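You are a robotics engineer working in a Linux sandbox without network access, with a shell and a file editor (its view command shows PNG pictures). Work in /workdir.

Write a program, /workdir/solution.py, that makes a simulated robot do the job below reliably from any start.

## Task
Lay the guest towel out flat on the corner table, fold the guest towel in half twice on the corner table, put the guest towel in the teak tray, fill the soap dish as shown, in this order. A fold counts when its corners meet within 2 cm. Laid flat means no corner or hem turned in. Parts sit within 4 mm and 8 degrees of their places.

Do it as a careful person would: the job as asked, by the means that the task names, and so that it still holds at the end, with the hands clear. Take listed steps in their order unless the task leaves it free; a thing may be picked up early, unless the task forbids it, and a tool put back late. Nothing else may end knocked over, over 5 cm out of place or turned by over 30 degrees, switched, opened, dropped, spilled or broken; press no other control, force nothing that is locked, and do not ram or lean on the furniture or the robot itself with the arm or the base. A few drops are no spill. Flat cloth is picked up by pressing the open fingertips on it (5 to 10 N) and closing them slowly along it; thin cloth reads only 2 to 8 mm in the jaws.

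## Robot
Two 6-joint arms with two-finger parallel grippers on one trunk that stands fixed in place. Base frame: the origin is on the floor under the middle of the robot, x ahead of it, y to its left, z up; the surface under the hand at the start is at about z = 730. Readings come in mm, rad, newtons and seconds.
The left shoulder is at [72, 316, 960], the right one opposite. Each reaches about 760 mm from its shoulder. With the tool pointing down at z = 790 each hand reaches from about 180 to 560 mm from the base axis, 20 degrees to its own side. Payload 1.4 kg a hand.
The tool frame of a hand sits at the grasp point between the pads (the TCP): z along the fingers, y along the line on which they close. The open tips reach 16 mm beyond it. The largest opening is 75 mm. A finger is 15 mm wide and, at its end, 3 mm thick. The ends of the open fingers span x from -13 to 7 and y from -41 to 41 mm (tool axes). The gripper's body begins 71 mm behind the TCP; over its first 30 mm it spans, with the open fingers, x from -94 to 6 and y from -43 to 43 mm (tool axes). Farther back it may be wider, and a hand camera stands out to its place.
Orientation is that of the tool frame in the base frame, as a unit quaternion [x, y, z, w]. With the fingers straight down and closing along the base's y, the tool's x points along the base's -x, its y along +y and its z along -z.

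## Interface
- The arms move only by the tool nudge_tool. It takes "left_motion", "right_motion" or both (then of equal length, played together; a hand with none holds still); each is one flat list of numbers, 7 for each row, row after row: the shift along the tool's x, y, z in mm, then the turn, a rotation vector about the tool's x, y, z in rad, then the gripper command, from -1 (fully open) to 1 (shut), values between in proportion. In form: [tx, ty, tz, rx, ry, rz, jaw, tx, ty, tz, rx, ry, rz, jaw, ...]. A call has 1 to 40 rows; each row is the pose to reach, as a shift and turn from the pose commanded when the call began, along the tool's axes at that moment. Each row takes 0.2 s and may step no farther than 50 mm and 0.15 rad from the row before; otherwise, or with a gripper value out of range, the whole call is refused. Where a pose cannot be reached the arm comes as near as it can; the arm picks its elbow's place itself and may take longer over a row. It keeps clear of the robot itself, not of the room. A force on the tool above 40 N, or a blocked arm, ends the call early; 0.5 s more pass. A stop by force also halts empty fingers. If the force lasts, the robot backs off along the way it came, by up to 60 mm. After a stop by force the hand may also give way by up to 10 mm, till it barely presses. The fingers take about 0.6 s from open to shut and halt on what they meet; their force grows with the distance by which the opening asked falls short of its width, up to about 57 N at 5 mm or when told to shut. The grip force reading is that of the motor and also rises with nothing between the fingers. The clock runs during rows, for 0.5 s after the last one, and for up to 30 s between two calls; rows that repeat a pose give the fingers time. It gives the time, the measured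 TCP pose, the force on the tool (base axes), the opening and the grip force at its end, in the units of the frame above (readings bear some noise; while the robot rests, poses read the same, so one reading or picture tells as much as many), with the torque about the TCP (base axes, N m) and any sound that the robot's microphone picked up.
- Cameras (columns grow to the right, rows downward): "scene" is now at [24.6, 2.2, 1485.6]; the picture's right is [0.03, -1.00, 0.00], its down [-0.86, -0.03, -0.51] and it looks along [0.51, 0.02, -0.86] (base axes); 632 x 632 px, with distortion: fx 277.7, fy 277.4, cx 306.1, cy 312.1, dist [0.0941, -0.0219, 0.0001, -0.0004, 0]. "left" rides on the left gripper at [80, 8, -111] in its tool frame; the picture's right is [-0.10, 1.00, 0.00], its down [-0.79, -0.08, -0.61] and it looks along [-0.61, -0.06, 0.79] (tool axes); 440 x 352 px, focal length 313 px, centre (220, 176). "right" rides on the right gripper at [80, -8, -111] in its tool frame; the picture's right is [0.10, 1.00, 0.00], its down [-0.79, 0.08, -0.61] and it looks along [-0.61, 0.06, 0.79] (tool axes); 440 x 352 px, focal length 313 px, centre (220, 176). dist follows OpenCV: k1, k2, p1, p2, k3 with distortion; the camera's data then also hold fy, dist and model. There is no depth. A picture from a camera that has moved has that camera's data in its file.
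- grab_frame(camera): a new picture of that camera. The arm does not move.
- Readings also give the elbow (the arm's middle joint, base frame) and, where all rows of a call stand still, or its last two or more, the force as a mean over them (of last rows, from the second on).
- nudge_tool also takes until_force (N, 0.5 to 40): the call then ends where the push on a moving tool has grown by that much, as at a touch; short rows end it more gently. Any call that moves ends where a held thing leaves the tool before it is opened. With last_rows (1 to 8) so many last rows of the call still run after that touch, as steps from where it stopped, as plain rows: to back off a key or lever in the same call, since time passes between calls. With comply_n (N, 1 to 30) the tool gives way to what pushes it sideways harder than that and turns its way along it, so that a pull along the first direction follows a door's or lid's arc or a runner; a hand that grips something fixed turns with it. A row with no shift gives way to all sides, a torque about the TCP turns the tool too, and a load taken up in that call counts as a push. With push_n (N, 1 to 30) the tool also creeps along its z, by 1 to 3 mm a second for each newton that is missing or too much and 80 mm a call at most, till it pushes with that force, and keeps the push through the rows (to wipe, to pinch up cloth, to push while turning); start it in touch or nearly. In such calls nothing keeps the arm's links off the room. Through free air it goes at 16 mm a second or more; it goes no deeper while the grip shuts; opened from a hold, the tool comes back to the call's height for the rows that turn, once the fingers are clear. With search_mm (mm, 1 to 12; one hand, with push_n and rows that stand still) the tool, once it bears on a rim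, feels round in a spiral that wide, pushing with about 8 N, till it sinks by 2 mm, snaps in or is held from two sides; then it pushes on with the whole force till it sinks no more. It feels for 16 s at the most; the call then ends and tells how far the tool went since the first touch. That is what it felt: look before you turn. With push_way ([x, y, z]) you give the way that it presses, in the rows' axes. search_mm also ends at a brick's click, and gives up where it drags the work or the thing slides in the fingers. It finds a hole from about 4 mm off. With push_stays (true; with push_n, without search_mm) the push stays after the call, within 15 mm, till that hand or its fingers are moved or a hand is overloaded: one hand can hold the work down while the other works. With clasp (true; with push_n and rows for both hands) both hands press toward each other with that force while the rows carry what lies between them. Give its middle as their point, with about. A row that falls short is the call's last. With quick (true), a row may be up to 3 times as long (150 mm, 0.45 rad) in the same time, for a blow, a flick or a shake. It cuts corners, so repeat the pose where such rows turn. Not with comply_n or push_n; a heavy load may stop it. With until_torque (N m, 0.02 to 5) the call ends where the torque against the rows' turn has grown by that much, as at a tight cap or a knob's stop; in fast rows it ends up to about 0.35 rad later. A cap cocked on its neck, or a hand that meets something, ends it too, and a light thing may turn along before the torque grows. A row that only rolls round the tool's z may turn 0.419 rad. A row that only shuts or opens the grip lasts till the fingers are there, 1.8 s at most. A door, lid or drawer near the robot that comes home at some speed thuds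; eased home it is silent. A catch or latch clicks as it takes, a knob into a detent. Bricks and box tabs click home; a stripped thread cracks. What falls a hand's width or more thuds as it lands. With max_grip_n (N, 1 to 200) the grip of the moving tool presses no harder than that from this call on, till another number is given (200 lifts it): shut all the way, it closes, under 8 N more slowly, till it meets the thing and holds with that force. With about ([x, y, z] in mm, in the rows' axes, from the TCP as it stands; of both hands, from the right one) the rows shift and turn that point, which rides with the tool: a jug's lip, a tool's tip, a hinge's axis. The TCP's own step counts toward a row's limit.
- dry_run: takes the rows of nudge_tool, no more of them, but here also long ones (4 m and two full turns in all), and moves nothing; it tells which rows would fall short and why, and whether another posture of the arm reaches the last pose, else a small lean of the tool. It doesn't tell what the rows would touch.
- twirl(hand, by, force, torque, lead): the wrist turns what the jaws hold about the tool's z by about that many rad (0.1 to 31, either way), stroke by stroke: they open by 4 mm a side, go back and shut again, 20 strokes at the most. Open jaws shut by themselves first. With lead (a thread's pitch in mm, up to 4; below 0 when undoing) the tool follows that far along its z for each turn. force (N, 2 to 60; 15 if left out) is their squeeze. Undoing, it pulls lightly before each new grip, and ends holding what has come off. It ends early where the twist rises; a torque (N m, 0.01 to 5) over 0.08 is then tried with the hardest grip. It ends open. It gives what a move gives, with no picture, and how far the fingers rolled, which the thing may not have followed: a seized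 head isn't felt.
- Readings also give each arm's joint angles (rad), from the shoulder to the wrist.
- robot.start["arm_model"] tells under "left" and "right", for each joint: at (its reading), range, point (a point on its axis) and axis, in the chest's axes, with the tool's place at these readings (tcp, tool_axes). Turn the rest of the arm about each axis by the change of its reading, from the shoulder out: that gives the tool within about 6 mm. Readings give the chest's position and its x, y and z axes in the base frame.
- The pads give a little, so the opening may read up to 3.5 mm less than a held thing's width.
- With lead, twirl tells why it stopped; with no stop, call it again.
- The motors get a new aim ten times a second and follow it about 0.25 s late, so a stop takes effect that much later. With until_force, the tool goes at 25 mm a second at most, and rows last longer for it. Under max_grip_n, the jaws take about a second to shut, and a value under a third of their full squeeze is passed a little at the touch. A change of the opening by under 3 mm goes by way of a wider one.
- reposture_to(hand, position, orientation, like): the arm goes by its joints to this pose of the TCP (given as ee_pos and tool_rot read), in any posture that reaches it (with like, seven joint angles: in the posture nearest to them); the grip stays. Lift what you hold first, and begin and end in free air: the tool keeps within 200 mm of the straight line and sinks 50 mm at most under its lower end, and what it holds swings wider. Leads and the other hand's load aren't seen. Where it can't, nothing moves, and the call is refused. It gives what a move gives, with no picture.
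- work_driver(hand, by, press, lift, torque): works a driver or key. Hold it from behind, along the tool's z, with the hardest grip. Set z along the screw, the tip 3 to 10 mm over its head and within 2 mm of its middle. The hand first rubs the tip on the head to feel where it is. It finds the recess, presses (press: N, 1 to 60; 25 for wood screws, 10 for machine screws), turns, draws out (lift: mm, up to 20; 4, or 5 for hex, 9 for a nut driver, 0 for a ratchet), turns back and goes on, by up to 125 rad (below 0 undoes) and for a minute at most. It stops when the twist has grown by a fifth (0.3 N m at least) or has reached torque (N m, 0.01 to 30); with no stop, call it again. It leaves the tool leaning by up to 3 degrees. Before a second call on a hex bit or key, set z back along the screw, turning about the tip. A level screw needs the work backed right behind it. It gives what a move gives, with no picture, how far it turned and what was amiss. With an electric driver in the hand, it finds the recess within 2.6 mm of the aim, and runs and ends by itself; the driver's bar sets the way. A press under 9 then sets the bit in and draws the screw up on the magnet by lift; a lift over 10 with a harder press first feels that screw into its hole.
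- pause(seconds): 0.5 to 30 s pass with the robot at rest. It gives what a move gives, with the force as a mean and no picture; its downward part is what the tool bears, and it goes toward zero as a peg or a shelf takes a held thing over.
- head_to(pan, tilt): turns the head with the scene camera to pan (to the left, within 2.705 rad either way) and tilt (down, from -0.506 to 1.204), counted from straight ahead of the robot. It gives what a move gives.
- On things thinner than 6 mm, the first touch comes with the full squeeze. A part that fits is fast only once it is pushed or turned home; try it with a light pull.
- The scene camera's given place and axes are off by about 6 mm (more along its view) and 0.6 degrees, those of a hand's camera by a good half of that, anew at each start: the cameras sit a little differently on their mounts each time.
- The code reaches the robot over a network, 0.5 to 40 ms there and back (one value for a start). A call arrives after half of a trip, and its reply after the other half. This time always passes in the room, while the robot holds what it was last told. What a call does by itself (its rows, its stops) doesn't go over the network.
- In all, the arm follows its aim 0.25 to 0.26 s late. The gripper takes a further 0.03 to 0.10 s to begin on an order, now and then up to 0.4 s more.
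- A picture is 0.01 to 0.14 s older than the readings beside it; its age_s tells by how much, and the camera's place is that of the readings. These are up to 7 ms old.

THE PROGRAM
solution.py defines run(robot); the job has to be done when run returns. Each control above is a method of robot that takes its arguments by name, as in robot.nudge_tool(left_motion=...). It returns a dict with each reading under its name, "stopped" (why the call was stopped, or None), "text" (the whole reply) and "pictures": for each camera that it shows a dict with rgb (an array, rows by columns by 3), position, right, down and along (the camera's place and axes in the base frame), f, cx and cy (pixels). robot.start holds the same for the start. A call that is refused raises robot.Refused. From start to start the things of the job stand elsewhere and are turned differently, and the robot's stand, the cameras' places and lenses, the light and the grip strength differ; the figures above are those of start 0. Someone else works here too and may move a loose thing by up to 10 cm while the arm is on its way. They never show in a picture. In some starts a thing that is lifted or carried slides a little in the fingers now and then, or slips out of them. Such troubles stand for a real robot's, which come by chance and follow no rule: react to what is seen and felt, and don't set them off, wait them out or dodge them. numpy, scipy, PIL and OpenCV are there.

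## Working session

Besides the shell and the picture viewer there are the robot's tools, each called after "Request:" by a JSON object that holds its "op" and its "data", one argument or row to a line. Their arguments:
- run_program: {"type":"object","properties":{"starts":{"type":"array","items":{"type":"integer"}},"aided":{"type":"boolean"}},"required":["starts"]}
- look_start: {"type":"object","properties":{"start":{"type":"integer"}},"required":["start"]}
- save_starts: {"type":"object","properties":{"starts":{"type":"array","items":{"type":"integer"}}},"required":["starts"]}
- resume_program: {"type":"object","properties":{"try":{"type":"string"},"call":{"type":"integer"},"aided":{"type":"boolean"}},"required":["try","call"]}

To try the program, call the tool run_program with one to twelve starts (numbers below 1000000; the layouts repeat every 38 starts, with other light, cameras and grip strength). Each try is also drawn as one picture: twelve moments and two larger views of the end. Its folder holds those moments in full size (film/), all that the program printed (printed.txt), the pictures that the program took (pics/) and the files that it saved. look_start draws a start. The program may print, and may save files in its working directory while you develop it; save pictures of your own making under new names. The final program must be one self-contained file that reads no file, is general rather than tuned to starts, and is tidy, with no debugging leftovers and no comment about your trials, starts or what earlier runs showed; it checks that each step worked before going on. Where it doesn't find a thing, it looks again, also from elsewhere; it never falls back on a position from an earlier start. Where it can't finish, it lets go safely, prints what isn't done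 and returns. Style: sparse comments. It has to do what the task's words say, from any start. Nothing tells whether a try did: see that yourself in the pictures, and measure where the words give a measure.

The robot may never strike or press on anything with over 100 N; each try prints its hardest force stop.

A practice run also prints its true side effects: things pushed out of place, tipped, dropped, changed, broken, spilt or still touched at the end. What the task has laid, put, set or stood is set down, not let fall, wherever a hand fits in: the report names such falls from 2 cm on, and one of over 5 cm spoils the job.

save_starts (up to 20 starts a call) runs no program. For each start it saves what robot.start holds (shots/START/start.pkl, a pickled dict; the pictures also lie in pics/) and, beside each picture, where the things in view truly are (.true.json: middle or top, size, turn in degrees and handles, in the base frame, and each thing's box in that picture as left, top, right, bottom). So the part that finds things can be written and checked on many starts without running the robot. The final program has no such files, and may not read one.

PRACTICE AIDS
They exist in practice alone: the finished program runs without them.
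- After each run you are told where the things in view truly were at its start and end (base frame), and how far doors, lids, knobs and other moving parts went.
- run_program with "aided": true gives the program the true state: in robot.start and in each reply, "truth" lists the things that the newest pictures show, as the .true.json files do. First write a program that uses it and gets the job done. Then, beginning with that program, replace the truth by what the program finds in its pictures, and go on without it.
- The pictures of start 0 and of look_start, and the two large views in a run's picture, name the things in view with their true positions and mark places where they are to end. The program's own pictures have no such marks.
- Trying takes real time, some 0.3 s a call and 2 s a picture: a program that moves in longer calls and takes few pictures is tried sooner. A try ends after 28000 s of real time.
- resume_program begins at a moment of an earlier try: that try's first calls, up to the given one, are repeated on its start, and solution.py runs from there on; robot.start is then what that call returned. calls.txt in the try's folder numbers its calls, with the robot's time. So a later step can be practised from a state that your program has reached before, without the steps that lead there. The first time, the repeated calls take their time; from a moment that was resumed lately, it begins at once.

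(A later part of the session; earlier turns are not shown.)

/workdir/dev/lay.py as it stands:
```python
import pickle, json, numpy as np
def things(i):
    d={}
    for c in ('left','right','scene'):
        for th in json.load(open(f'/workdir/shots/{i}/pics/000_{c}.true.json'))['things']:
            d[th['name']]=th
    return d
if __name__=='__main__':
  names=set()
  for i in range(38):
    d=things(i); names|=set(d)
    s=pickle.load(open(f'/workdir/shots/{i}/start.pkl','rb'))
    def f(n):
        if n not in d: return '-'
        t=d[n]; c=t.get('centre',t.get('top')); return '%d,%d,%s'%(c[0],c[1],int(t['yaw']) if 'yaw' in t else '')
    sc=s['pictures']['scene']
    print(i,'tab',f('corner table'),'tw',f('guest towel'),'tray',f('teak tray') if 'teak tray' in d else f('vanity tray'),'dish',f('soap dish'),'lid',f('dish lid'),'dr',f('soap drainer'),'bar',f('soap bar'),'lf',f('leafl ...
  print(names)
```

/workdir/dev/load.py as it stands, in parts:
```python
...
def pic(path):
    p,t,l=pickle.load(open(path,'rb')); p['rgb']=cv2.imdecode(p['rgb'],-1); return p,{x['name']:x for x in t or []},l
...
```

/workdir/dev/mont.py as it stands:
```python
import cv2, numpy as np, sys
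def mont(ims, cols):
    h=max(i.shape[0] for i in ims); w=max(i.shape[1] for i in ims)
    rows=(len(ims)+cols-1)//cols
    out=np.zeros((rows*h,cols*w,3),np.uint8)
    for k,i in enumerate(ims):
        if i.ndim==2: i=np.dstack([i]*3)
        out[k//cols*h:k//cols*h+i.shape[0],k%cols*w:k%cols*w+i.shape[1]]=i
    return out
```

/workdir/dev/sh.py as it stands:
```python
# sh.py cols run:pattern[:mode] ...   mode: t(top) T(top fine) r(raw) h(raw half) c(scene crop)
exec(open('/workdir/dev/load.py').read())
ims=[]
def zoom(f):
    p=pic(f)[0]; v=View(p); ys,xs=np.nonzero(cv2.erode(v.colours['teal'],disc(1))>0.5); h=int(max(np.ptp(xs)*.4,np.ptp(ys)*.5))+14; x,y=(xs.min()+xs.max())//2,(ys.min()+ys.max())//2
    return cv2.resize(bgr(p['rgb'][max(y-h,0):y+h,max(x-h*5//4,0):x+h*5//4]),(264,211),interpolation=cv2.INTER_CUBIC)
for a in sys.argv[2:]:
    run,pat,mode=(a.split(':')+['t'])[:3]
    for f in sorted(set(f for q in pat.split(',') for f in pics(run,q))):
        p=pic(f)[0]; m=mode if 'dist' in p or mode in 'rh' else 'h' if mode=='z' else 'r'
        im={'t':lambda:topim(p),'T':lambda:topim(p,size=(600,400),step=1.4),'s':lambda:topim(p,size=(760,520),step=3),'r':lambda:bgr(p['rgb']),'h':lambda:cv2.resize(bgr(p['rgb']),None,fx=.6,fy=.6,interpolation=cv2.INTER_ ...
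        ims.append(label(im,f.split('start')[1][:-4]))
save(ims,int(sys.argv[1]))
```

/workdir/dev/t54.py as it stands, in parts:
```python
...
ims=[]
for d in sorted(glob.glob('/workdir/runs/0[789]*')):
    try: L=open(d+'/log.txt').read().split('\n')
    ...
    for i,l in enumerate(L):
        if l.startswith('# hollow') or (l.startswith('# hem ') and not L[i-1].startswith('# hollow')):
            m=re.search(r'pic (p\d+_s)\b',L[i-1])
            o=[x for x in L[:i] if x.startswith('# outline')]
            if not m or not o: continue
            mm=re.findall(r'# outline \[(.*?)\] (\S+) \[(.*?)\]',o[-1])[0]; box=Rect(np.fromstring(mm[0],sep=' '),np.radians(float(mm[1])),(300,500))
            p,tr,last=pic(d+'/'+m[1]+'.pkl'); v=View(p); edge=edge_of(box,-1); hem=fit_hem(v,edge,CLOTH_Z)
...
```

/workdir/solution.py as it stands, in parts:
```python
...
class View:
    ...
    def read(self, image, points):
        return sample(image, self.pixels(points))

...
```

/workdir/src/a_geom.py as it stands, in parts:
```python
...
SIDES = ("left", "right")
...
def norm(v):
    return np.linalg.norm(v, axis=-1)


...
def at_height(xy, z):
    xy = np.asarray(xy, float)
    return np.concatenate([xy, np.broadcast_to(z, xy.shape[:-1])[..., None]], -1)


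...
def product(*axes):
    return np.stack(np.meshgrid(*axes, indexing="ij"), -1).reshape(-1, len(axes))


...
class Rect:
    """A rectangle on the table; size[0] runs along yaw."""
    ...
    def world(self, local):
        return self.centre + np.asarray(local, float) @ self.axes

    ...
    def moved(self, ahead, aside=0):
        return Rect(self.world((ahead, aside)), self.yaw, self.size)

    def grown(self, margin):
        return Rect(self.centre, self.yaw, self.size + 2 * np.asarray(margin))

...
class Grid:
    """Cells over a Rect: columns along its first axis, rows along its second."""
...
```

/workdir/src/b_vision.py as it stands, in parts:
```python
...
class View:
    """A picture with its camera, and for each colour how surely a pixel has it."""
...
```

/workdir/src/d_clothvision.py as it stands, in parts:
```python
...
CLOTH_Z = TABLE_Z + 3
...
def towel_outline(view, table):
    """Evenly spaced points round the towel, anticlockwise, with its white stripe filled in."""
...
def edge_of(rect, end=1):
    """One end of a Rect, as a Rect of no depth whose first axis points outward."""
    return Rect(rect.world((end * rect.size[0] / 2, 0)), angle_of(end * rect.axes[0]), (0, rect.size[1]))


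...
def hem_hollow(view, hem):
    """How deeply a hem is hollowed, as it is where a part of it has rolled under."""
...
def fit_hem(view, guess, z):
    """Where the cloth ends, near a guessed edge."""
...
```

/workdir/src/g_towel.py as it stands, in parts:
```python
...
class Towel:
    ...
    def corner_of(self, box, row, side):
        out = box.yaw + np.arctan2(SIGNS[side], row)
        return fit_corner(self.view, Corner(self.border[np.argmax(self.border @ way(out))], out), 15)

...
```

View /workdir/v/s.png

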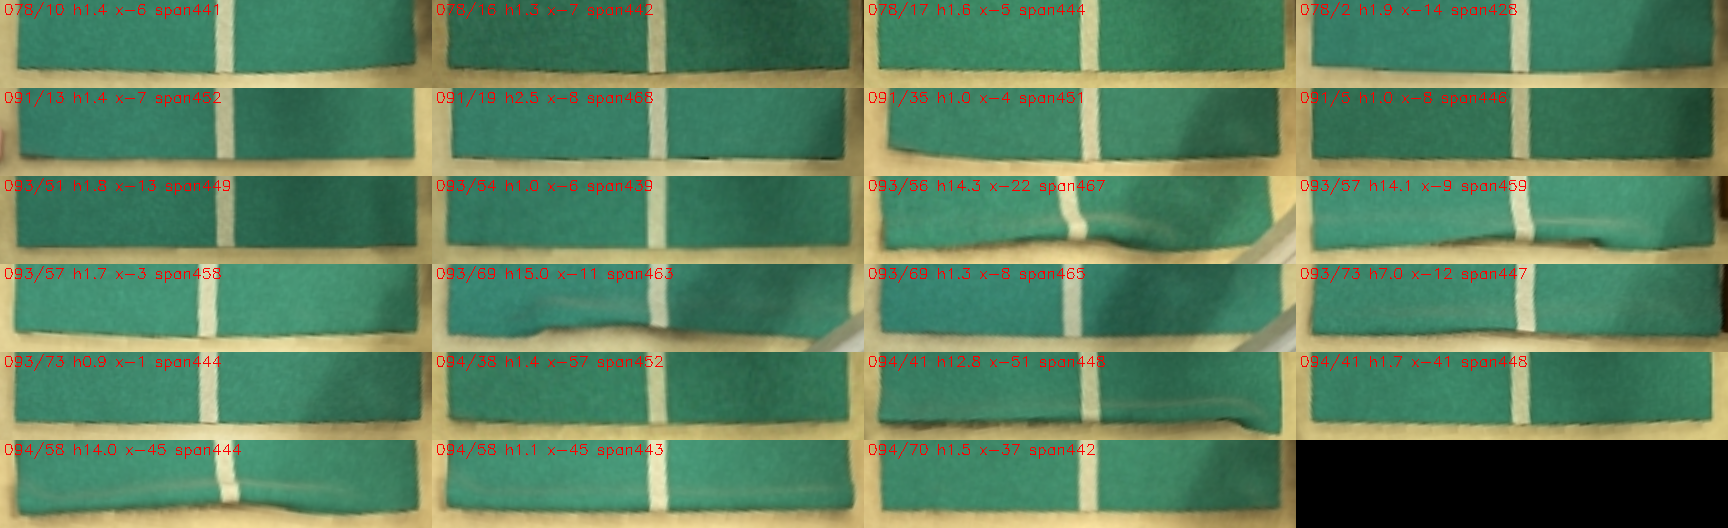

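```bash
cd /workdir; diff <(sed -n '/^class Towel/,/def near_corner/p' runs/091_start5/solution.py) <(sed -n '/^class Towel/,/def near_corner/p' runs/093_start51/solution.py) | cut -c1-170; for d in runs/078_* runs/091_* runs/093_* runs/094_*; do python3 - $d <<'E'
import sys,re
L=open(sys.argv[1]+'/log.txt').read().split('\n'); sm=[]
for i,l in enumerate(L):
    if 's_laid' in l: sm=[]
    if l.startswith('# smooth'): sm.append(l.split()[2])
    if l.startswith('# spots'):
        flat=[x for x in L[:i] if ' pic ' in x and '_s ' in x][-1].split()[-2:]
        z=re.findall(r'[lr] n\d+ \[(.*?)\] \[(.*?)\] F \[.*?\] g (\S+)',L[i+3]); z0=re.findall(r'[lr] n\d+ \[(.*?)\] \[(.*?)\]',L[i+1])
        if len(z)==2: print(sys.argv[1][5:],sm,flat,[(round(float(a[0].split()[2])-float(b[0].split()[2])),a[1],a[2]) for a,b in zip(z,z0)])
E
done
```

```text
68c68,70
<             stance, _ = self.corner_stance(side, corner, twist)
---
>             stance, cost = self.corner_stance(side, corner, twist)
>             if np.isinf(cost):
>                 raise Trouble("the corner is out of reach")
120c122
<     def draw_tail(self, side):
---
>     def draw_tail(self, side, short=0):
133c135
<         self.arms.move({side: [self.holding(side, (-40, shift + sign * aside), height, np.pi / 2)
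---
>         self.arms.move({side: [self.holding(side, (-40, shift + sign * (aside - short)), height, np.pi / 2)
142a145,157
>     def pinch_tail(self, side):
>         for short in (0, 120):
>             self.draw_tail(OTHER[side], short)
>             tail = max(self.corners(), key=lambda c: SIGNS[side] * self.site.local(c.tip)[1] + 60 * c.quality)
>             if np.isfinite(self.corner_stance(side, tail)[1]):
>                 break
>         self.pinch(side, tail)
> 
>     def drape(self, span, row):
>         """Lays the hanging towel down so that the hands end at the far (row 1) or near (row -1) edge of the site."""
>         stops = [(-135, 233), (-37, 187), (51, 121), (99, 55), (120, 30)]
>         self.carry([(row * depth, height) for depth, height in stops], span - 10, np.pi / 2)
> 
144c159
<         """Works from any heap to a hold on two opposite corners, and lays the towel down folded between them."""
---
>         """Works from any heap to a hold on two opposite corners, lays the towel down between them, and gives their span."""
152d166
<             self.draw_tail(first)
154c168
<             self.pinch(second, max(self.corners(), key=lambda c: SIGNS[second] * self.site.local(c.tip)[1] + 60 * c.quality))
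---
>             self.pinch_tail(second)
157,158c171
<             stops = [(285, 233), (187, 187), (99, 121), (51, 55), (30, 30)]
<             self.carry([(NEAR + depth, height) for depth, height in stops], span - 10, np.pi / 2)
---
>             self.drape(span, -1)
160c173
<                 return
---
>                 return span
167c180
<     def take_long_edge(self):
---
>     def take_long_edge(self, span):
169a183,189
>         expected = self.site.world((90, SIGNS[side] * 130))
>         if norm(expected - BASES[side]) > PINCH_REACH:
>             # Laid the other way, the towel has its other layer on top and its corners near.
>             self.carry([(-110, 280)], span - 10, np.pi / 2, rest=2)
>             self.drape(span, 1)
>             side = OTHER[side]
>             expected = self.site.world((-90, SIGNS[side] * 130))
171d190
<         expected = self.site.world((NEAR + 240, SIGNS[side] * 130))
252,253c271
<             self.lay_diagonal()
<             self.take_long_edge()
---
>             self.take_long_edge(self.lay_diagonal())
347c365
<         short = {side: np.array([9.5 - 3.5 * self.sense * SIGNS[side], 7 * self.sense]) for side in SIDES}
---
>         short = {side: np.array([8.5 - 3.5 * self.sense * SIGNS[side], 9 * self.sense]) for side in SIDES}
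078_start10 [] ['0.98', '742.0'] [(263, '-92   1   1', '3.6'), (261, '-92   0   2', '4.4')]
078_start16 [] ['0.97', '745.0'] [(262, '-93  -3   0', '3.6'), (260, '88  2  1', '3.8')]
078_start17 [] ['0.98', '743.0'] [(264, '-91  -1  -3', '4.3'), (263, '90 -1  0', '4.6')]
078_start2 [] ['0.98', '740.0'] [(260, '-93   0  -6', '4.4'), (264, '-93  -2   2', '3.9')]
091_start13 ['1', '-1', '1'] ['1.0', '750.0'] [(261, '-93  -3  -1', '4.3'), (263, '86  2  3', '4.0')]
091_start19 ['1'] ['0.99', '740.0'] [(260, '-92  -2  -5', '3.9'), (263, '-92   4   0', '3.9')]
091_start35 ['1', '-1'] ['1.0', '738.0'] [(260, '-90   4  -9', '4.2'), (263, '-90   0  -1', '3.8')]
091_start5 [] ['0.97', '742.0'] [(262, '-90   0   0', '4.1'), (264, '-90   0  -1', '3.7')]
093_start51 [] ['0.97', '740.0'] [(263, '-93  -5  -3', '4.5'), (264, '87  2  2', '3.8')]
093_start54 ['1'] ['0.99', '740.0'] [(262, '-91  -2   0', '3.6'), (262, '90  3  1', '4.0')]
093_start56 ['1', '-1'] ['1.0', '738.0'] [(260, '-95   7 -11', '4.7'), (262, '-94   0  -1', '4.3')]
093_start57 ['1'] ['0.99', '740.0'] [(264, '-88   0  -8', '3.9'), (262, '-88   4   1', '3.7')]
093_start57 ['1'] ['1.0', '737.0'] [(260, '-89   0  -5', '3.9'), (261, '-88   4   1', '4.1')]
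093_start69 ['1', '-1'] ['0.99', '737.0'] [(260, '-90   4 -19', '4.8'), (266, '-90   0  -4', '3.6')]
093_start69 ['-1'] ['0.99', '736.0'] [(260, '-90   4 -13', '4.0'), (265, '-90   1  -4', '5.2')]
093_start73 ['1'] ['0.99', '738.0'] [(261, '-90   4 -11', '3.8'), (261, '-90  -1   0', '5.3')]
093_start73 [] ['0.99', '737.0'] [(260, '-91   2 -10', '3.8'), (261, '-91  -1   0', '4.2')]
094_start38 ['1', '-1'] ['1.0', '743.0'] [(283, '88  7  1', '3.9'), (282, '88  5 -2', '3.9')]
094_start41 [] ['0.99', '741.0'] [(281, '-89  12  -9', '3.8'), (284, '91  1  5', '4.2')]
094_start58 [] ['0.99', '738.0'] [(284, '-88   3  -5', '4.2'), (282, '-88   9  -2', '3.4')]
094_start70 [] ['0.98', '740.0'] [(282, '-87   2  -6', '3.8'), (283, '-87   2  -4', '3.6')]
```

```bash
cd /workdir; python3 - <<'E'
import glob,re,json,numpy as np
for f in sorted(glob.glob('runs/0[3-9]*/log.txt')):
    L=open(f).read().split('\n')
    for i,l in enumerate(L):
        m=re.search(r'pic (\S+) (\[\[.*\]\]) (.*)',l)
        if not m: continue
        try: K=np.array(json.loads(m[2]))
        except: continue
        z=np.sort(K[:,2]); hi=K[K[:,2].argsort()[2:]]
        if z[2]>940 and z[1]<800 and 430<np.linalg.norm(hi[0]-hi[1])<520:
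            print(f[5:-8],m[1],m[2],'|',re.findall(r'[lr] n\d+ \[(.*?)\]',L[i-1]))
E
```

```text
049_start8 p069_s_edge [[276,91,1038],[262,-379,1023],[249,-390,792],[244,102,792]] | [' 240.1   82.8 1063.1', ' 247.9 -365.2 1062.7']
057_start26 p006_s_up [[252,143,983],[250,-353,984],[273,-353,746],[280,140,741]] | [' 256.8  111.1 1013.1', ' 258.7 -326.2 1011.1']
067_start4 p057_s_edge [[260,36,1028],[259,-443,1021],[248,-443,789],[240,52,788]] | [' 242.5   26.  1063.6', ' 239.4 -423.8 1063.4']
070_start7 p004_s_hang [[256,230,768],[204,-239,775],[240,-258,999],[250,209,997]] | [' 231.4  197.3 1022.1', ' 234.  -238.1 1025.3']
```

```bash
cd /workdir/dev; cat > t55.py <<'E'
exec(open('load.py').read())
import re
def ridge(view,hem):
    grid=Grid(hem.moved(-32).grown((28,-15)),2.0)
    return grid
for d in sorted(glob.glob('/workdir/runs/0[789]*')):
    try: L=open(d+'/log.txt').read().split('\n')
    except: continue
    for i,l in enumerate(L):
        if l.startswith('# hollow') or (l.startswith('# hem ') and not L[i-1].startswith('# hollow')):
            m=re.search(r'pic (p\d+_s)\b',L[i-1])
            o=[x for x in L[:i] if x.startswith('# outline')]
            if not m or not o: continue
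            mm=re.findall(r'# outline \[(.*?)\] (\S+) \[(.*?)\]',o[-1])[0]; box=Rect(np.fromstring(mm[0],sep=' '),np.radians(float(mm[1])),(300,500))
            p,tr,last=pic(d+'/'+m[1]+'.pkl'); v=View(p); edge=edge_of(box,-1); hem=fit_hem(v,edge,CLOTH_Z)
            along, depth = np.linspace(-0.46, 0.46, 93) * hem.size[1], np.arange(-52, -7,2)
            pts=at_height(hem.world(product(along, depth)[:, ::-1]), CLOTH_Z)
            c=v.read(v.rgb,pts).reshape(len(along),-1,3); w=np.log((c[...,0]+4)/(c[...,1]+4))
            r=w[:,5:-5]-np.maximum(w[:,:-10],w[:,10:]); r2=w[:,5:-5]-(w[:,:-10]+w[:,10:])/2
            print(d[14:],'h%.1f'%hem_hollow(v,hem),'%.3f %.3f %.3f'%(np.median(r,0).max(),np.median(r2,0).max(),ndimage.median_filter(r2,(25,1)).max()),depth[5+np.median(r2,0).argmax()])
E
python3 t55.py
```

```text
078_start10 h1.4 0.002 0.008 0.016 -26
078_start16 h1.3 0.011 0.021 0.049 -28
078_start17 h1.6 0.006 0.018 0.034 -26
078_start2 h1.9 0.002 0.009 0.019 -24
091_start13 h1.4 0.011 0.016 0.024 -24
091_start19 h2.5 0.008 0.014 0.021 -24
091_start35 h1.0 0.004 0.011 0.022 -24
091_start5 h1.0 0.009 0.015 0.025 -26
093_start51 h1.8 0.005 0.011 0.023 -24
093_start54 h1.0 0.003 0.013 0.020 -26
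093_start56 h14.3 0.008 0.045 0.143 -32
093_start57 h14.1 0.015 0.052 0.199 -36
093_start57 h1.7 0.010 0.016 0.027 -26
093_start69 h15.0 0.021 0.040 0.140 -38
093_start69 h1.3 0.005 0.015 0.029 -24
093_start73 h7.0 0.045 0.059 0.121 -30
093_start73 h0.9 0.012 0.018 0.029 -24
094_start38 h1.4 -0.001 0.012 0.026 -26
094_start41 h12.8 0.044 0.076 0.203 -24
094_start41 h1.7 0.009 0.013 0.020 -26
094_start58 h14.0 0.004 0.067 0.200 -32
094_start58 h1.1 0.093 0.110 0.130 -26
094_start70 h1.5 0.010 0.018 0.033 -26
```

```bash
cd /workdir; sed -n 288,380p runs/094_start38/log.txt | grep -v " n[1-4] " | cut -c1-200 | head -70; echo; sed -n 288,366p runs/094_start58/log.txt | grep -E "#|pic .*_s" | cut -c1-200; python3 dev/sh.py 5 094_start38:064,065,066,067,068,069,070,071,072,073,074,075:z 094_start58:062,063,065,067,068,069,070:z
```

```text
228 pic p061_s [[374,-435,764],[372,-439,769],[389,-451,782],[379,-451,763]] 0.24 789.0
# outline [ 498.3 -402.7] 11.57 [237.5 186. ] dent 44.16
229 pic p062_s [[374,-435,764],[372,-439,769],[389,-451,782],[379,-451,763]] 0.24 789.0
230 pic p063_s [[374,-435,764],[372,-439,769],[389,-451,782],[379,-451,763]] 0.24 789.0
# outline [ 497.9 -402.8] 12.68 [238.1 186.1] dent 44.4
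231 pic p064_s [[374,-435,764],[372,-439,769],[389,-451,782],[379,-451,763]] 0.24 789.0
232 t419  r n18 [ 575.1 -328.2  782. ] [56  5 11] F [-8  1  1] g 52.2
233 pic p065_r
# pinch right [ 593.  -296.8] seen [-25.   17.2] fit 0.67 [ 67.8 104.4  56.3   8.9  13.3]
236 t423  r n6 [ 560.3 -320.8  760.3] [56  7 11] F [-1  0  8] g 7.1
238 t431  r n30 [ 381.7  184.7 1320.1] [56 52 76] F [ 0  0 -1] g 5.8
239 pic p066_s_hang [[399,239,1049],[348,201,1095],[348,156,1107],[429,218,1056]] 0.12 1359.0
240 t439  r n34 [ 358.5 -237.   979.3] [-91  -4  -4] F [3 1 1] g 5.3
241 pic p067_s [[392,-211,735],[354,-182,739],[278,-170,795],[383,-198,733]] 0.11 987.0
242 t445  r n30 [ 380.3  184.1 1324.1] [56 52 76] F [1 2 3] g 5.3
243 pic p068_s_hang [[435,234,1039],[363,230,1090],[327,150,1117],[408,271,1062]] 0.11 1359.0
244 t453  r n32 [ 357.5 -117.3  979.2] [-71  -2  -5] F [2 3 2] g 5.3
245 pic p069_s [[398,-111,733],[380,-87,733],[258,-78,791],[404,-85,735]] 0.13 985.0
# gap -41.84
246 t462  l n40 [437.9  -5.3 866.1] [-56  12   0] F [0 0 0] g 54.5
247 t465  l n34 [430.8 -27.4 852.4] [-59  10  -2] F [0 1 0] g 53.1 !! None ['left hand out of reach, approached as far as the arm can: row 8 (row 8: the arm would meet the other arm; short by 3.0 mm a
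248 pic p070_l
# pinch left [394.7 -20.1] seen [-27.5  -6. ] fit 0.33 [102.4  73.3 -65.4   1.   -2.1]
# gap -52.57
249 t466  l n33 [429.5 -27.6 851.7] [-59  10  -3] F [-1  0 -1] g 52.2 !! None ['left hand out of reach, approached as far as the arm can: row 1 (row 1: the arm would meet the other arm; short by 3.0 m
# gap -22.8
250 t467  l n7 [429.5 -27.6 851.7] [-59  10  -3] F [0 0 1] g 52.2 !! None ['left hand out of reach, approached as far as the arm can: row 1 (row 1: the arm would meet the other arm; short by 4.0 mm an
# gap -22.8
251 t468  l n7 [429.5 -27.6 851.7] [-59  10  -3] F [-1  1 -1] g 52.2 !! None ['left hand out of reach, approached as far as the arm can: row 1 (row 1: the arm would meet the other arm; short by 4.0 mm
# gap -22.57
252 t468  l n37 [429.5 -27.6 851.7] [-59  10  -3] F [-1  1  0] g 52.2 !! None ['left hand out of reach, approached as far as the arm can: row 1 (row 1: the arm would meet the other arm; short by 3.0 m
# gap -11.23
253 t469  l n6 [429.5 -27.6 851.7] [-59  10  -3] F [-1  1  0] g 52.2 !! None ['left hand out of reach, approached as far as the arm can: row 2 (row 2: the arm would meet the other arm; short by 4.0 mm
# gap -11.23
254 t470  l n6 [429.5 -27.6 851.7] [-59  10  -3] F [0 0 0] g 52.2 !! None ['left hand out of reach, approached as far as the arm can: row 2 (row 2: the arm would meet the other arm; short by 4.0 mm an
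# gap -11.23
255 t471  l n6 [429.5 -27.7 851.7] [-59  10  -3] F [0 1 0] g 52.2 !! None ['left hand out of reach, approached as far as the arm can: row 2 (row 2: the arm would meet the other arm; short by 4.0 mm an
# gap -12.57
256 t475  l n16 [430.5 -29.7 855.9] [-59  10  -3] F [-5  5 -1] g 0.0
# gap -14.05
257 t476  l n8 [431.1 -29.8 856.7] [-59  10  -3] F [-2  2  0] g 0.0 !! None ['left hand out of reach, approached as far as the arm can: row 1 (row 1: the arm would meet the other arm; short by 3.0 mm 
# EMPTY
# gap -31.77
258 t480  l n31 [430.6 -29.2 854.7] [-59  10  -2] F [-1  0 -1] g 51.8 !! None ['left hand out of reach, approached as far as the arm can: row 17 (row 17: the arm would meet the other arm; short by 5.0
# gap -25.07
259 t481  l n33 [430.6 -29.2 854.7] [-59  10  -2] F [ 0  0 -1] g 51.8 !! None ['left hand out of reach, approached as far as the arm can: row 3 (row 3: the arm would meet the other arm; short by 5.0 m
260 pic p071_l
# pinch left [394.7 -20.1] seen [-27.5  -9.2] fit 0.34 [103.1  79.6 -20.4   2.1  -0.8]
# gap -42.53
261 t482  l n33 [430.6 -30.5 856.1] [-59  10  -3] F [-4  5 -1] g 51.8 !! None ['left hand out of reach, approached as far as the arm can: row 2 (row 2: the arm would meet the other arm; short by 7.0 m
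# gap -21.77
262 t483  l n7 [430.9 -30.2 856.2] [-59  10  -3] F [-1  2  0] g 51.8 !! None ['left hand out of reach, approached as far as the arm can: row 1 (row 1: the arm would meet the other arm; short by 4.0 mm
# gap -21.48
263 t484  l n7 [430.9 -30.2 856.2] [-59  10  -3] F [-1  1  0] g 51.8 !! None ['left hand out of reach, approached as far as the arm can: row 1 (row 1: the arm would meet the other arm; short by 4.0 mm
# gap -23.9
264 t484  l n37 [430.9 -30.2 856.2] [-59  10  -3] F [-1  1  0] g 51.8 !! None ['left hand out of reach, approached as far as the arm can: row 2 (row 2: the arm would meet the other arm; short by 6.0 m
# gap -13.08
265 t485  l n6 [430.9 -30.2 856.2] [-59  10  -3] F [0 0 1] g 51.8 !! None ['left hand out of reach, approached as far as the arm can: row 2 (row 2: the arm would meet the other arm; short by 5.0 mm an
# gap -13.08
266 t486  l n6 [430.9 -30.2 856.2] [-59  10  -3] F [-1  1  0] g 51.8 !! None ['left hand out of reach, approached as far as the arm can: row 2 (row 2: the arm would meet the other arm; short by 4.0 mm
# gap -13.08
267 t487  l n6 [430.9 -30.2 856.2] [-59  10  -3] F [-1  2  0] g 51.8 !! None ['left hand out of reach, approached as far as the arm can: row 2 (row 2: the arm would meet the other arm; short by 5.0 mm
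# gap -14.18
268 t490  l n16 [431.  -30.2 855.8] [-59  10  -3] F [-1  1 -2] g 21.2 !! None ['left hand out of reach, approached as far as the arm can: row 9 (row 9: the arm would meet the other arm; short by 3.0 m
# gap -14.06
269 t491  l n8 [431.4 -30.6 856.2] [-59  10  -3] F [-2  2 -1] g 0.0 !! None ['left hand out of reach, approached as far as the arm can: row 1 (row 1: the arm would meet the other arm; short by 3.0 mm 
# EMPTY
# gap -36.01
270 t492  l n32 [431.5 -30.6 856.2] [-59  10  -3] F [-2  2  0] g 0.0 !! None ['left hand out of reach, approached as far as the arm can: row 1 (row 1: the arm would meet the other arm; short by 3.0 mm
# gap -12.77

227 pic p059_s [[255,-570,786],[255,-557,790],[304,-523,795],[238,-564,771]] 0.21 802.0
# outline [ 363.1 -538.1] 9.24 [243.  183.2] dent 46.14
228 pic p060_s [[255,-570,786],[255,-557,790],[304,-523,795],[238,-564,771]] 0.21 802.0
229 pic p061_s [[255,-570,786],[255,-557,790],[304,-523,795],[238,-564,771]] 0.21 802.0
# outline [ 364.1 -538. ] 8.31 [243.3 183.7] dent 44.96
230 pic p062_s [[255,-570,786],[255,-557,790],[304,-523,795],[238,-564,771]] 0.21 802.0
# pinch right [ 459.5 -435.2] seen [11. 13.] fit 0.46 [ 50.3 108.7  55.7   0.    0. ]
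239 pic p064_s_hang [[357,126,1100],[341,122,1114],[272,78,1117],[369,147,1086]] 0.11 1380.0
241 pic p065_s [[316,-332,733],[342,-302,748],[340,-241,791],[349,-342,733]] 0.12 988.0
243 pic p066_s_hang [[358,128,1105],[313,142,1117],[295,79,1107],[387,72,1090]] 0.12 1381.0
245 pic p067_s [[357,-204,733],[377,-194,749],[321,-145,771],[322,-209,735]] 0.1 984.0
# gap -38.57
# pinch left [ 349.5 -174.5] seen [-27.   7.] fit 0.45 [108.4  83.2 -77.3   6.  -26.8]
# gap -23.74
# gap -2.81
# gap -2.74
# gap -2.71
# gap -2.69
# gap 3.49
# gap 10.65
# gap 13.43
# gap 6.25
# EMPTY
# gap 5.17
# gap -38.95
# pinch left [ 349.5 -174.5] seen [-26.   -2.2] fit 0.45 [114.9  87.7 -32.3  23.2 -14.7]
# gap -35.6
# gap -22.93
# gap -23.01
# gap -4.7
# gap -3.33
# gap -3.33
# gap -3.33
# gap -3.47
# gap -14.37
# EMPTY
# gap -16.52
# gap -12.35
# TROUBLE the towel's corner is not where it was
# gap -3.79
```

View /workdir/v/s.png

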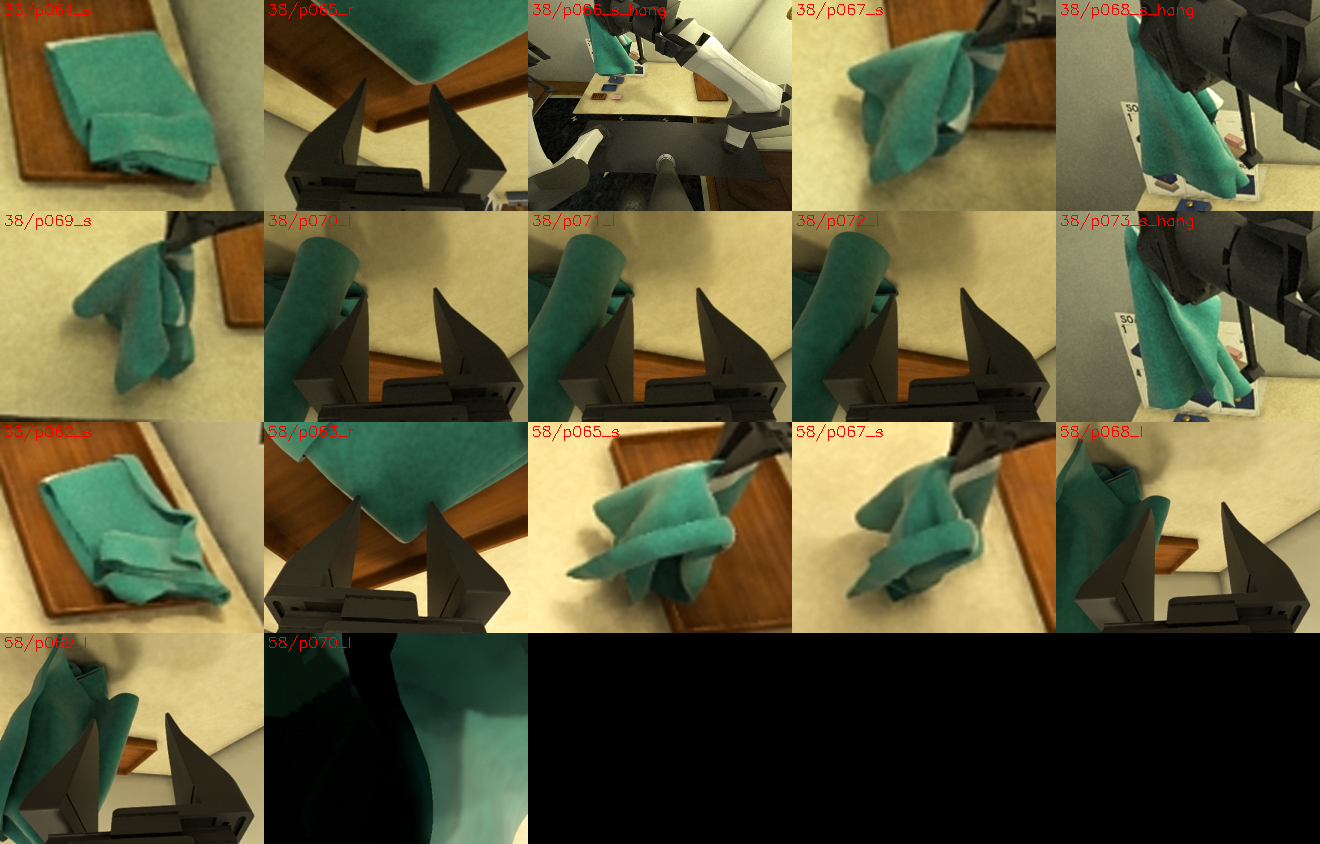

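```bash
cd /workdir; grep -n -E "# (pinch|TROUBLE|outline|slant|flaws|smooth)|!!|s_laid|s_diag" runs/094_start46/log.txt | cut -c1-230; echo; grep -n -E "# (TROUBLE|outline|flaws)|s_laid" runs/094_start44/log.txt | cut -c1-150 | head -24; n=$(grep -n "not in the fingers" runs/094_start46/log.txt | cut -d: -f1); sed -n $((n-22)),$((n))p runs/094_start46/log.txt | cut -c1-330
```

```text
27:# outline [456.9 -81. ] 5.81 [167.2 297.8] dent 48.03
30:# outline [456.9 -81. ] 5.82 [167.2 297.8] dent 48.03
48:# pinch right [ 431.  -238.3] seen [  0. -18.] fit 0.40 [-102.2   98.   -99.3   -0.    -0. ]
59:# pinch left [318.8 -78.2] seen [ -2.5 -20. ] fit 0.52 [123.6  97.1 -59.6   1.2  -2. ]
84:63 pic p020_s_diag [[545,139,991],[505,-270,789],[538,-424,1017],[549,40,854]] 0.18 1034.0
94:# pinch left [461.7  50. ] seen [  2.  -13.2] fit 0.84 [21.8 95.  22.2  0.   0. ]
101:# slant left -0.86
110:83 t158  l n40 [ 432.2   78.3 1069.2] [ 45  23 -15] F [0 0 0] g 0.0 r n40 [ 428.5 -345.8 1067.6] [-42  29  -2] F [ 0  0 -1] g 4.2 !! stopped in row 32 (left hand): the held thing left the tool; the commanded pose is now the me
113:# TROUBLE the towel is not in the fingers
124:# outline [ 358.  -251.8] -2.73 [184.2 324.3] dent 49.17
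127:# outline [ 358.4 -251.9] -3.01 [185.8 323.5] dent 49.18
131:# pinch left [302.  -80.6] seen [ -8. -21.] fit 0.45 [112.1  87.5 -73.3   0.   -0. ]
144:# pinch right [ 417.9 -151. ] seen [  3.  -15.2] fit 0.42 [-57.4  93.4 -55.9   0.   -0. ]
169:127 pic p033_s_diag [[526,171,1020],[539,-287,840],[537,-408,992],[554,13,792]] 0.16 1032.0
179:# pinch left [521.7  32. ] seen [  3.2 -15. ] fit 0.86 [20.  95.1 20.8  8.6  3.2]
185:# slant left -0.99
197:149 pic p037_s_laid [[299,105,733],[396,-364,733],[553,-357,733],[588,100,734]] 0.81 767.0
202:# outline [ 455.8 -120.1] 3.2 [292.4 493.3] dent 53.04
203:# flaws [1.4 1.4 5.7 1.5 0.5 0.5 5.7 2.2]
207:# smooth -1 {'left': array([ 0. , 26.1]), 'right': array([-74., -24.])} {'left': array([-3, -9]), 'right': array([  0, -24])}
218:# outline [ 434.2 -138.2] -2.27 [291.5 494.5] dent 43.38
219:# flaws [1.5 1.5 4.8 1.8 0.6 0.6 4.8 1.2]
223:# smooth 1 {'left': array([ 8.3, 30.9]), 'right': array([ 69.2, -22.2])} {'left': array([  0, -12]), 'right': array([  3, -15])}
233:# outline [ 463.2 -150.1] 2.49 [288.4 495.6] dent 26.0
234:# flaws [1.  1.  2.5 1.1 0.7 0.5 2.5 0.5]
238:# smooth 1 {'left': array([30.7, 24.6]), 'right': array([ 32.6, -23.9])} {'left': array([ 3, -9]), 'right': array([  0, -15])}
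250:# outline [ 496.8 -146.1] 3.94 [289.7 494.7] dent 28.94
251:# flaws [1.  1.  2.4 1.2 0.9 0.4 2.4 0.5]
255:# smooth 1 {'left': array([35.9, 24.1]), 'right': array([ 30. , -23.8])} {'left': array([ 3, -9]), 'right': array([  6, -12])}
268:# outline [ 516.  -148.6] 2.23 [292.1 498.4] dent 32.46
269:# flaws [0.6 0.6 3.1 0.7 0.8 0.6 3.1 1.4]
273:# smooth -1 {'left': array([ 0. , 31.4]), 'right': array([-48.3, -21.3])} {'left': array([ -6, -12]), 'right': array([  0, -27])}
283:# outline [ 503.7 -147.2] -1.08 [295.7 491.3] dent 22.83
284:# flaws [0.6 0.5 2.2 1.  0.6 0.6 2.2 0.7]
286:221 t437  l n15 [636.8  49.5 814.9] [-133   75  -12] F [-2  2  0] g 51.3 r n15 [ 604.7 -363.6  815.4] [75 19 -4] F [1 0 1] g 51.3 !! None ['left hand out of reach, approached as far as the arm can: row 4 (row 4: joint 6 at its
289:# smooth 1 {'left': array([11.9, 26.8]), 'right': array([ 38.6, -25.2])} {'left': array([  6, -12]), 'right': array([ 12, -12])}
294:228 t447  l n18 [641.9  33.8 752.1] [-135   24   -3] F [0 0 3] g 3.0 r n18 [ 615.6 -374.3  756.7] [75 20 -4] F [2 1 3] g 3.8 !! None ['left hand out of reach, approached as far as the arm can: row 10 (row 10: the arm is stretc
295:229 t452  l n19 [638.8  33.6 756.1] [-134   38   15] F [0 0 4] g 3.0 r n19 [ 617.2 -375.2  755.2] [75 21 -5] F [1 0 6] g 3.8 !! None ['left hand out of reach, approached as far as the arm can: row 19 (row 19: the arm is stretc
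297:231 t460  l n22 [640.8  39.4 765.1] [-132   42   20] F [1 0 9] g 3.0 r n22 [ 617.6 -375.9  754.3] [75 23 -5] F [-3  1  7] g 3.8 !! None ['left hand out of reach, approached as far as the arm can: row 13 (row 13: the arm is str
299:233 t468  l n26 [640.9  66.6 760.5] [-136   42  -74] F [-6  0  4] g 3.0 r n26 [ 660.  -398.1  761.9] [75 24 -5] F [5 0 0] g 3.8 !! stopped in row 7 (left hand): the force on the tool passed its limit at 40 N (the readings are 
305:# outline [ 528. -165.] 0.0 [274. 500.] dent 23.2
306:# TROUBLE the towel does not lie flat

26:# outline [556.5  75.9] 15.52 [173.3 289.2] dent 50.22
29:# outline [556.3  75.8] 15.51 [173.8 289.3] dent 50.24
183:145 pic p032_s_laid [[347,270,735],[355,-224,740],[626,-220,752],[624,261,750]] 0.93 754.0
188:# outline [478.4  33.1] 1.29 [293.4 485.1] dent 20.19
189:# flaws [1.3 0.5 1.4 0.5 1.3 0.8 1.4 0.8]
203:# outline [501.8  41. ] -0.84 [288.9 485.5] dent 18.35
204:# flaws [1.8 0.6 1.8 0.6 1.4 0.8 1.4 0.5]
219:# outline [500.8  40. ] -0.36 [290.1 487.7] dent 15.98
220:# flaws [1.7 0.6 1.7 0.7 0.8 0.5 0.8 0.5]
239:# outline [500.  40.] -0.56 [290.3 488.6] dent 16.18
240:# flaws [1.6 0.6 1.6 0.7 0.8 0.5 0.8 0.4]
255:# outline [501.  40.] 0.0 [292.  489.8] dent 16.61
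256:# flaws [1.6 0.6 1.6 0.7 0.8 0.5 0.8 0.5]
275:# outline [501.   40.1] 0.0 [292.  489.7] dent 16.69
276:# flaws [1.5 0.6 1.5 0.7 0.8 0.5 0.8 0.5]
291:# outline [499.  39.] 0.53 [291.9 489.7] dent 17.07
292:# flaws [1.4 0.5 1.4 0.7 0.8 0.5 0.8 0.4]
293:# TROUBLE the towel does not lie flat
296:# outline [498.9  39. ] 0.54 [292.  489.7] dent 17.08
297:# flaws [1.4 0.5 1.4 0.7 0.7 0.6 0.8 0.4]
300:# outline [499.  39.] 0.54 [292.  489.8] dent 17.08
372:292 pic p064_s_laid [[351,281,733],[339,-214,739],[619,-211,752],[631,253,741]] 0.91 754.0
377:# outline [474.1  37.8] -0.64 [294.9 483.9] dent 18.81
378:# flaws [1.2 0.6 1.1 0.6 1.2 0.8 1.  0.7]
70 pic p022_s [[343,138,743],[501,-276,733],[314,-412,771],[461,37,733]] 0.52 780.0
71 t138  l n18 [426.2  34.6 779.6] [22  0  0] F [ 0 -1  1] g 52.4
72 pic p023_l
# pinch left [461.7  50. ] seen [  2.  -13.2] fit 0.84 [21.8 95.  22.2  0.   0. ]
73 t139  l n3 [428.2  22.8 767. ] [22  0  0] F [ 3 -2  0] g 52.4
74 t140  l n4 [425.4  24.2 749.7] [22  0 -1] F [-5  4  6] g 52.4
75 t141  l n1 [425.4  24.1 749.7] [22  0 -1] F [ 3 -1  6] g 52.4
76 t142  l n1 [425.2  24.1 749.2] [22  1 -1] F [ 3 -1 10] g 52.4
77 t144  l n6 [424.9  21.6 749.2] [22  1 -2] F [-4  5  7] g 3.8
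78 t145  l n3 [418.1  27.3 775.6] [22 -1 -1] F [-5  2  0] g 3.8
# slant left -0.86
79 t148  l n13 [ 421.7   62.3 1069.8] [ 45  14 -11] F [-5  2 -4] g 2.3 r n13 [ 421.3 -324.8 1066.7] [-43  16   0] F [-5  1 -4] g 4.2
# stretch 384.24 387.11
80 t149  l n1 [ 423.2   73.9 1065. ] [45 16 -6] F [ 4 -2  2] g 2.3 r n1 [ 421.5 -334.7 1067.7] [-43  16   0] F [6 0 3] g 4.2
# stretch 409.24 408.61
81 t149  l n1 [ 422.5   83.2 1067.6] [45 16 -6] F [ 2 -2  2] g 2.3 r n1 [ 421.2 -348.  1068.7] [-43  16   0] F [-1  1  1] g 4.2
# stretch 434.24 431.2
82 t150  l n1 [ 422.1   88.7 1069.3] [ 45  14 -10] F [ 4 -4  3] g 2.3 r n1 [ 420.2 -354.  1068.4] [-43  16   2] F [ 0  3 -1] g 4.2
# stretch 459.24 442.7
83 t158  l n40 [ 432.2   78.3 1069.2] [ 45  23 -15] F [0 0 0] g 0.0 r n40 [ 428.5 -345.8 1067.6] [-42  29  -2] F [ 0  0 -1] g 4.2 !! stopped in row 32 (left hand): the held thing left the tool; the commanded pose is now the measured one ['stopped in row 32 (left hand): the held thing left the tool; the commanded pose is now the 
84 t160  l n10 [204.3  80.6 970.5] [45 -1  0] F [1 0 2] g 0.0 r n10 [ 206.3 -342.7  972.7] [-42   4   0] F [ 0 -1  2] g 4.2
85 t164  l n16 [ 585.3   76.7 1061.3] [ 45  36 -17] F [ 1 -1  0] g 0.0 r n16 [ 579.8 -342.7 1062.8] [-42  35   0] F [10 -2  5] g 4.2
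# TROUBLE the towel is not in the fingers
```

```bash
cd /workdir/dev; cat > t56.py <<'E'
exec(open('load.py').read())
import re
np.set_printoptions(precision=0)
class T(Towel):
    def __init__(s): pass
for d in sorted(glob.glob('/workdir/runs/09*')+glob.glob('/workdir/runs/078*')):
    L=open(d+'/log.txt').read().split('\n'); print(d[14:])
    for i,l in enumerate(L):
        if 's_laid' in l: print('  laid')
        if l.startswith('# flaws'):
            m=re.search(r'pic (p\d+_s)\b',L[i-2]); mm=re.findall(r'# outline \[(.*?)\] (\S+) \[(.*?)\]',L[i-1])[0]; box=Rect(np.fromstring(mm[0],sep=' '),np.radians(float(mm[1])),np.fromstring(mm[2],sep=' '))
            p,tr,last=pic(d+'/'+m[1]+'.pkl'); t=T(); t.view=View(p); t.border=towel_outline(t.view,box.grown(20))
            C=np.array([t.corner_of(box,r,s).tip for r in (1,-1) for s in SIDES]); K=np.array(tr['guest towel']['own_corners']); K=K[norm(C[:,None]-K[:,:2]).argmin(1)]
            f=lambda C:np.array([norm(C[a,:2]-C[b,:2]) for a,b in ((0,2),(1,3),(0,1),(2,3))]).round().astype(int)
            fl=np.fromstring(l[9:-1],sep=' '); nxt=[x for x in L[i+1:i+6] if x.startswith(('# smooth','@ keep'))]
            print('   ',f(C),f(K),(K[:,2]-733).astype(int),box.size.astype(int),tr['guest towel']['lies_open'],int(tr['guest towel']['top_z']-730),'own',fl[1::2].max(),nxt[0][2:11] if nxt else '')
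E
python3 t56.py | sed 's/  */ /g'
```

```text
078_start10
 laid
 [288 291 491 498] [289 291 485 494] [0 0 0 4] [303 494] 0.98 12 own 0.8 keep flat
078_start16
 laid
 [300 290 500 503] [289 282 490 494] [ 5 0 0 12] [306 501] 0.97 15 own 1.0 keep flat
078_start17
 laid
 [296 297 504 506] [286 286 489 493] [ 0 1 0 10] [311 502] 0.98 13 own 0.8 keep flat
078_start2
 laid
 [294 296 500 504] [288 289 491 495] [0 0 0 7] [303 500] 0.98 10 own 0.7 keep flat
078_start21
 laid
 [295 302 459 437] [287 242 454 418] [6 0 0 0] [312 487] 0.92 29 own 2.5 smooth -1
 [301 305 486 438] [295 243 483 425] [5 0 0 0] [299 499] 0.97 17 own 2.4 smooth -1
 [301 305 494 439] [295 243 493 426] [5 0 0 0] [298 500] 0.99 17 own 2.4 smooth -1
 [298 302 494 440] [292 244 492 427] [5 0 0 0] [295 501] 0.98 17 own 2.3 smooth -1
 [298 301 497 438] [294 242 495 430] [5 0 0 0] [295 503] 0.98 16 own 2.3 smooth -1
 [297 232 490 511] [290 237 485 433] [5 1 0 0] [294 504] 0.97 16 own 2.2 smooth -1
 [297 241 486 524] [291 236 478 435] [5 2 0 0] [293 505] 0.97 15 own 2.2 
078_start31
090_start2
091_start13
 laid
 [264 294 497 497] [237 293 489 495] [0 0 0 9] [294 499] 0.98 18 own 1.0 smooth 1 
 [268 295 499 494] [245 294 488 492] [0 1 0 9] [294 495] 0.98 22 own 0.9 smooth -1
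 [281 295 499 499] [261 295 489 496] [0 1 0 9] [294 496] 0.99 22 own 0.6 smooth 1 
 [284 291 500 501] [266 292 489 497] [0 0 0 9] [296 497] 1.0 20 own 0.6 keep flat
091_start19
 laid
 [291 288 483 494] [288 289 484 495] [5 4 0 7] [303 488] 0.97 13 own 0.9 smooth 1 
 [294 286 491 489] [292 289 490 491] [5 0 0 7] [298 487] 0.99 10 own 0.7 keep flat
091_start24
 laid
091_start31
091_start35
 laid
 [260 293 481 494] [239 293 482 496] [0 0 2 4] [290 493] 0.98 18 own 1.0 smooth 1 
 [274 290 491 487] [257 296 490 491] [0 0 2 4] [291 489] 0.98 19 own 0.8 smooth -1
 [291 294 491 494] [295 298 496 496] [0 0 2 5] [291 490] 1.0 8 own 0.7 keep flat
091_start5
 laid
 [293 296 492 503] [290 287 485 495] [4 0 0 9] [308 495] 0.97 12 own 0.8 keep flat
092_start2
093_start51
 laid
 [294 297 490 499] [290 291 484 492] [0 0 0 7] [308 494] 0.97 10 own 0.8 keep flat
093_start54
 laid
 [297 287 503 504] [289 280 492 495] [6 0 0 7] [307 498] 0.98 10 own 1.0 smooth 1 
 [292 303 502 501] [285 293 490 493] [6 0 0 7] [304 500] 0.99 10 own 0.7 keep flat
093_start56
 laid
 [288 281 471 493] [268 288 473 495] [29 0 0 6] [307 489] 0.96 33 own 1.4 smooth 1 
 [289 279 473 492] [268 288 473 495] [29 0 0 6] [306 489] 0.96 33 own 1.4 smooth -1
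 [296 289 488 493] [295 297 496 495] [0 0 0 5] [293 489] 1.0 8 own 0.6 keep flat
093_start57
 laid
 [263 249 458 501] [235 208 473 494] [ 0 15 0 0] [276 494] 0.81 32 own 1.2 smooth 1 
 [263 257 486 498] [222 206 493 491] [17 10 0 0] [262 508] 0.84 23 own 0.8 smooth -1
 [261 261 512 506] [217 207 496 496] [11 10 0 0] [257 511] 0.85 20 own 0.7 smooth 1 
 [255 262 508 502] [207 204 493 493] [ 9 10 0 0] [257 508] 0.84 18 own 0.7 smooth -1
 [262 264 510 505] [214 206 493 495] [ 9 10 0 0] [260 505] 0.87 17 own 0.6 smooth 1 
 laid
 [297 293 461 504] [289 285 451 492] [0 0 0 8] [319 496] 0.93 29 own 1.3 smooth 1 
 [295 297 499 500] [287 292 488 489] [0 0 1 7] [302 500] 0.99 10 own 0.7 keep flat
 laid
 [294 302 482 503] [289 294 472 496] [0 0 0 0] [308 497] 0.96 7 own 1.0 smooth 1 
 [292 303 500 497] [287 297 491 490] [0 0 0 0] [301 502] 1.0 7 own 0.8 keep flat
093_start69
 laid
 [300 304 453 503] [280 295 447 495] [26 0 0 0] [314 497] 0.92 42 own 1.7 smooth 1 
 [285 301 499 502] [282 298 489 492] [1 0 0 0] [301 503] 0.99 17 own 0.9 smooth -1
 [300 302 504 505] [296 298 494 494] [1 0 0 0] [300 507] 0.99 7 own 0.6 keep flat
 laid
 [225 300 463 496] [211 294 458 489] [0 0 0 1] [300 488] 0.86 30 own 2.9 smooth -1
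 [300 303 499 502] [293 296 490 496] [0 0 0 1] [299 506] 0.99 6 own 0.7 keep flat
093_start73
 laid
 [300 294 489 509] [290 286 478 496] [3 0 1 0] [314 500] 0.96 7 own 1.1 smooth 1 
 [290 303 506 506] [284 295 491 492] [3 0 1 0] [306 504] 0.99 8 own 0.8 keep flat
 laid
 [298 298 506 508] [291 289 491 493] [1 0 0 2] [308 505] 0.99 7 own 0.7 keep flat
094_start38
 laid
 [268 290 503 502] [249 288 476 495] [ 0 0 0 11] [298 501] 0.98 14 own 0.8 smooth 1 
 [277 295 508 499] [256 291 482 494] [ 0 0 0 11] [301 502] 0.99 15 own 0.7 smooth -1
 [298 294 504 504] [297 290 493 497] [ 0 0 0 10] [297 505] 1.0 13 own 0.7 keep flat
094_start41
 laid
 [292 288 501 499] [288 286 494 492] [2 0 1 8] [305 496] 0.99 11 own 0.9 keep flat
094_start44
 laid
 [279 278 483 486] [286 287 490 493] [0 0 4 7] [293 485] 0.98 10 own 0.8 smooth 1 
 [277 288 476 483] [284 295 487 488] [0 0 5 7] [288 485] 0.98 10 own 0.8 smooth -1
 [293 288 480 489] [297 296 488 497] [0 0 0 7] [290 487] 0.99 10 own 0.7 smooth 1 
 [291 287 479 492] [297 296 488 497] [0 0 0 7] [290 488] 0.99 10 own 0.7 smooth -1
 [294 288 480 491] [298 297 490 498] [0 0 0 7] [292 489] 0.99 10 own 0.7 smooth 1 
 [294 289 479 490] [298 297 490 498] [0 0 0 7] [292 489] 0.99 10 own 0.7 smooth -1
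 [293 286 484 490] [297 296 492 497] [0 0 0 7] [291 489] 0.99 10 own 0.7 
 [294 286 483 490] [297 296 492 497] [0 0 0 7] [292 489] 0.99 10 own 0.7 
 laid
 [280 283 486 488] [287 292 491 493] [3 0 3 6] [294 483] 0.98 9 own 0.8 smooth 1 
 [286 282 483 484] [291 292 489 491] [2 0 3 6] [293 482] 0.99 9 own 0.7 smooth -1
 [291 289 485 490] [297 297 492 497] [2 0 0 5] [291 488] 1.0 8 own 0.6 smooth 1 
 [292 289 484 490] [297 297 492 497] [2 0 0 5] [291 487] 1.0 8 own 0.6 smooth -1
 [292 291 486 491] [298 296 493 497] [2 0 0 6] [292 487] 1.0 9 own 0.6 smooth 1 
 [291 283 486 488] [296 292 493 494] [2 0 0 6] [292 485] 0.99 9 own 0.6 smooth -1
 [292 290 486 490] [298 297 493 497] [2 0 0 5] [293 486] 1.0 8 own 0.6 
094_start46
 laid
 [296 208 484 496] [294 147 485 478] [0 0 0 0] [292 493] 0.86 19 own 2.2 smooth -1
 [298 224 491 500] [296 162 487 482] [0 2 0 0] [291 494] 0.88 19 own 1.8 smooth 1 
 [290 260 497 491] [290 220 490 495] [1 2 0 0] [288 495] 0.91 18 own 1.1 smooth 1 
 [295 262 497 488] [291 228 491 493] [2 2 0 0] [289 494] 0.91 18 own 1.2 smooth 1 
 [298 250 500 492] [294 211 490 496] [2 3 0 0] [292 498] 0.9 24 own 1.4 smooth -1
 [298 266 493 494] [293 234 489 497] [2 2 0 0] [295 491] 0.92 26 own 1.0 smooth 1 
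094_start58
 laid
 [290 292 499 504] [286 286 491 496] [1 0 0 0] [300 500] 0.99 8 own 0.7 keep flat
094_start70
 laid
 [293 293 494 503] [288 288 489 495] [0 0 0 7] [305 497] 0.98 10 own 0.8 keep flat
```

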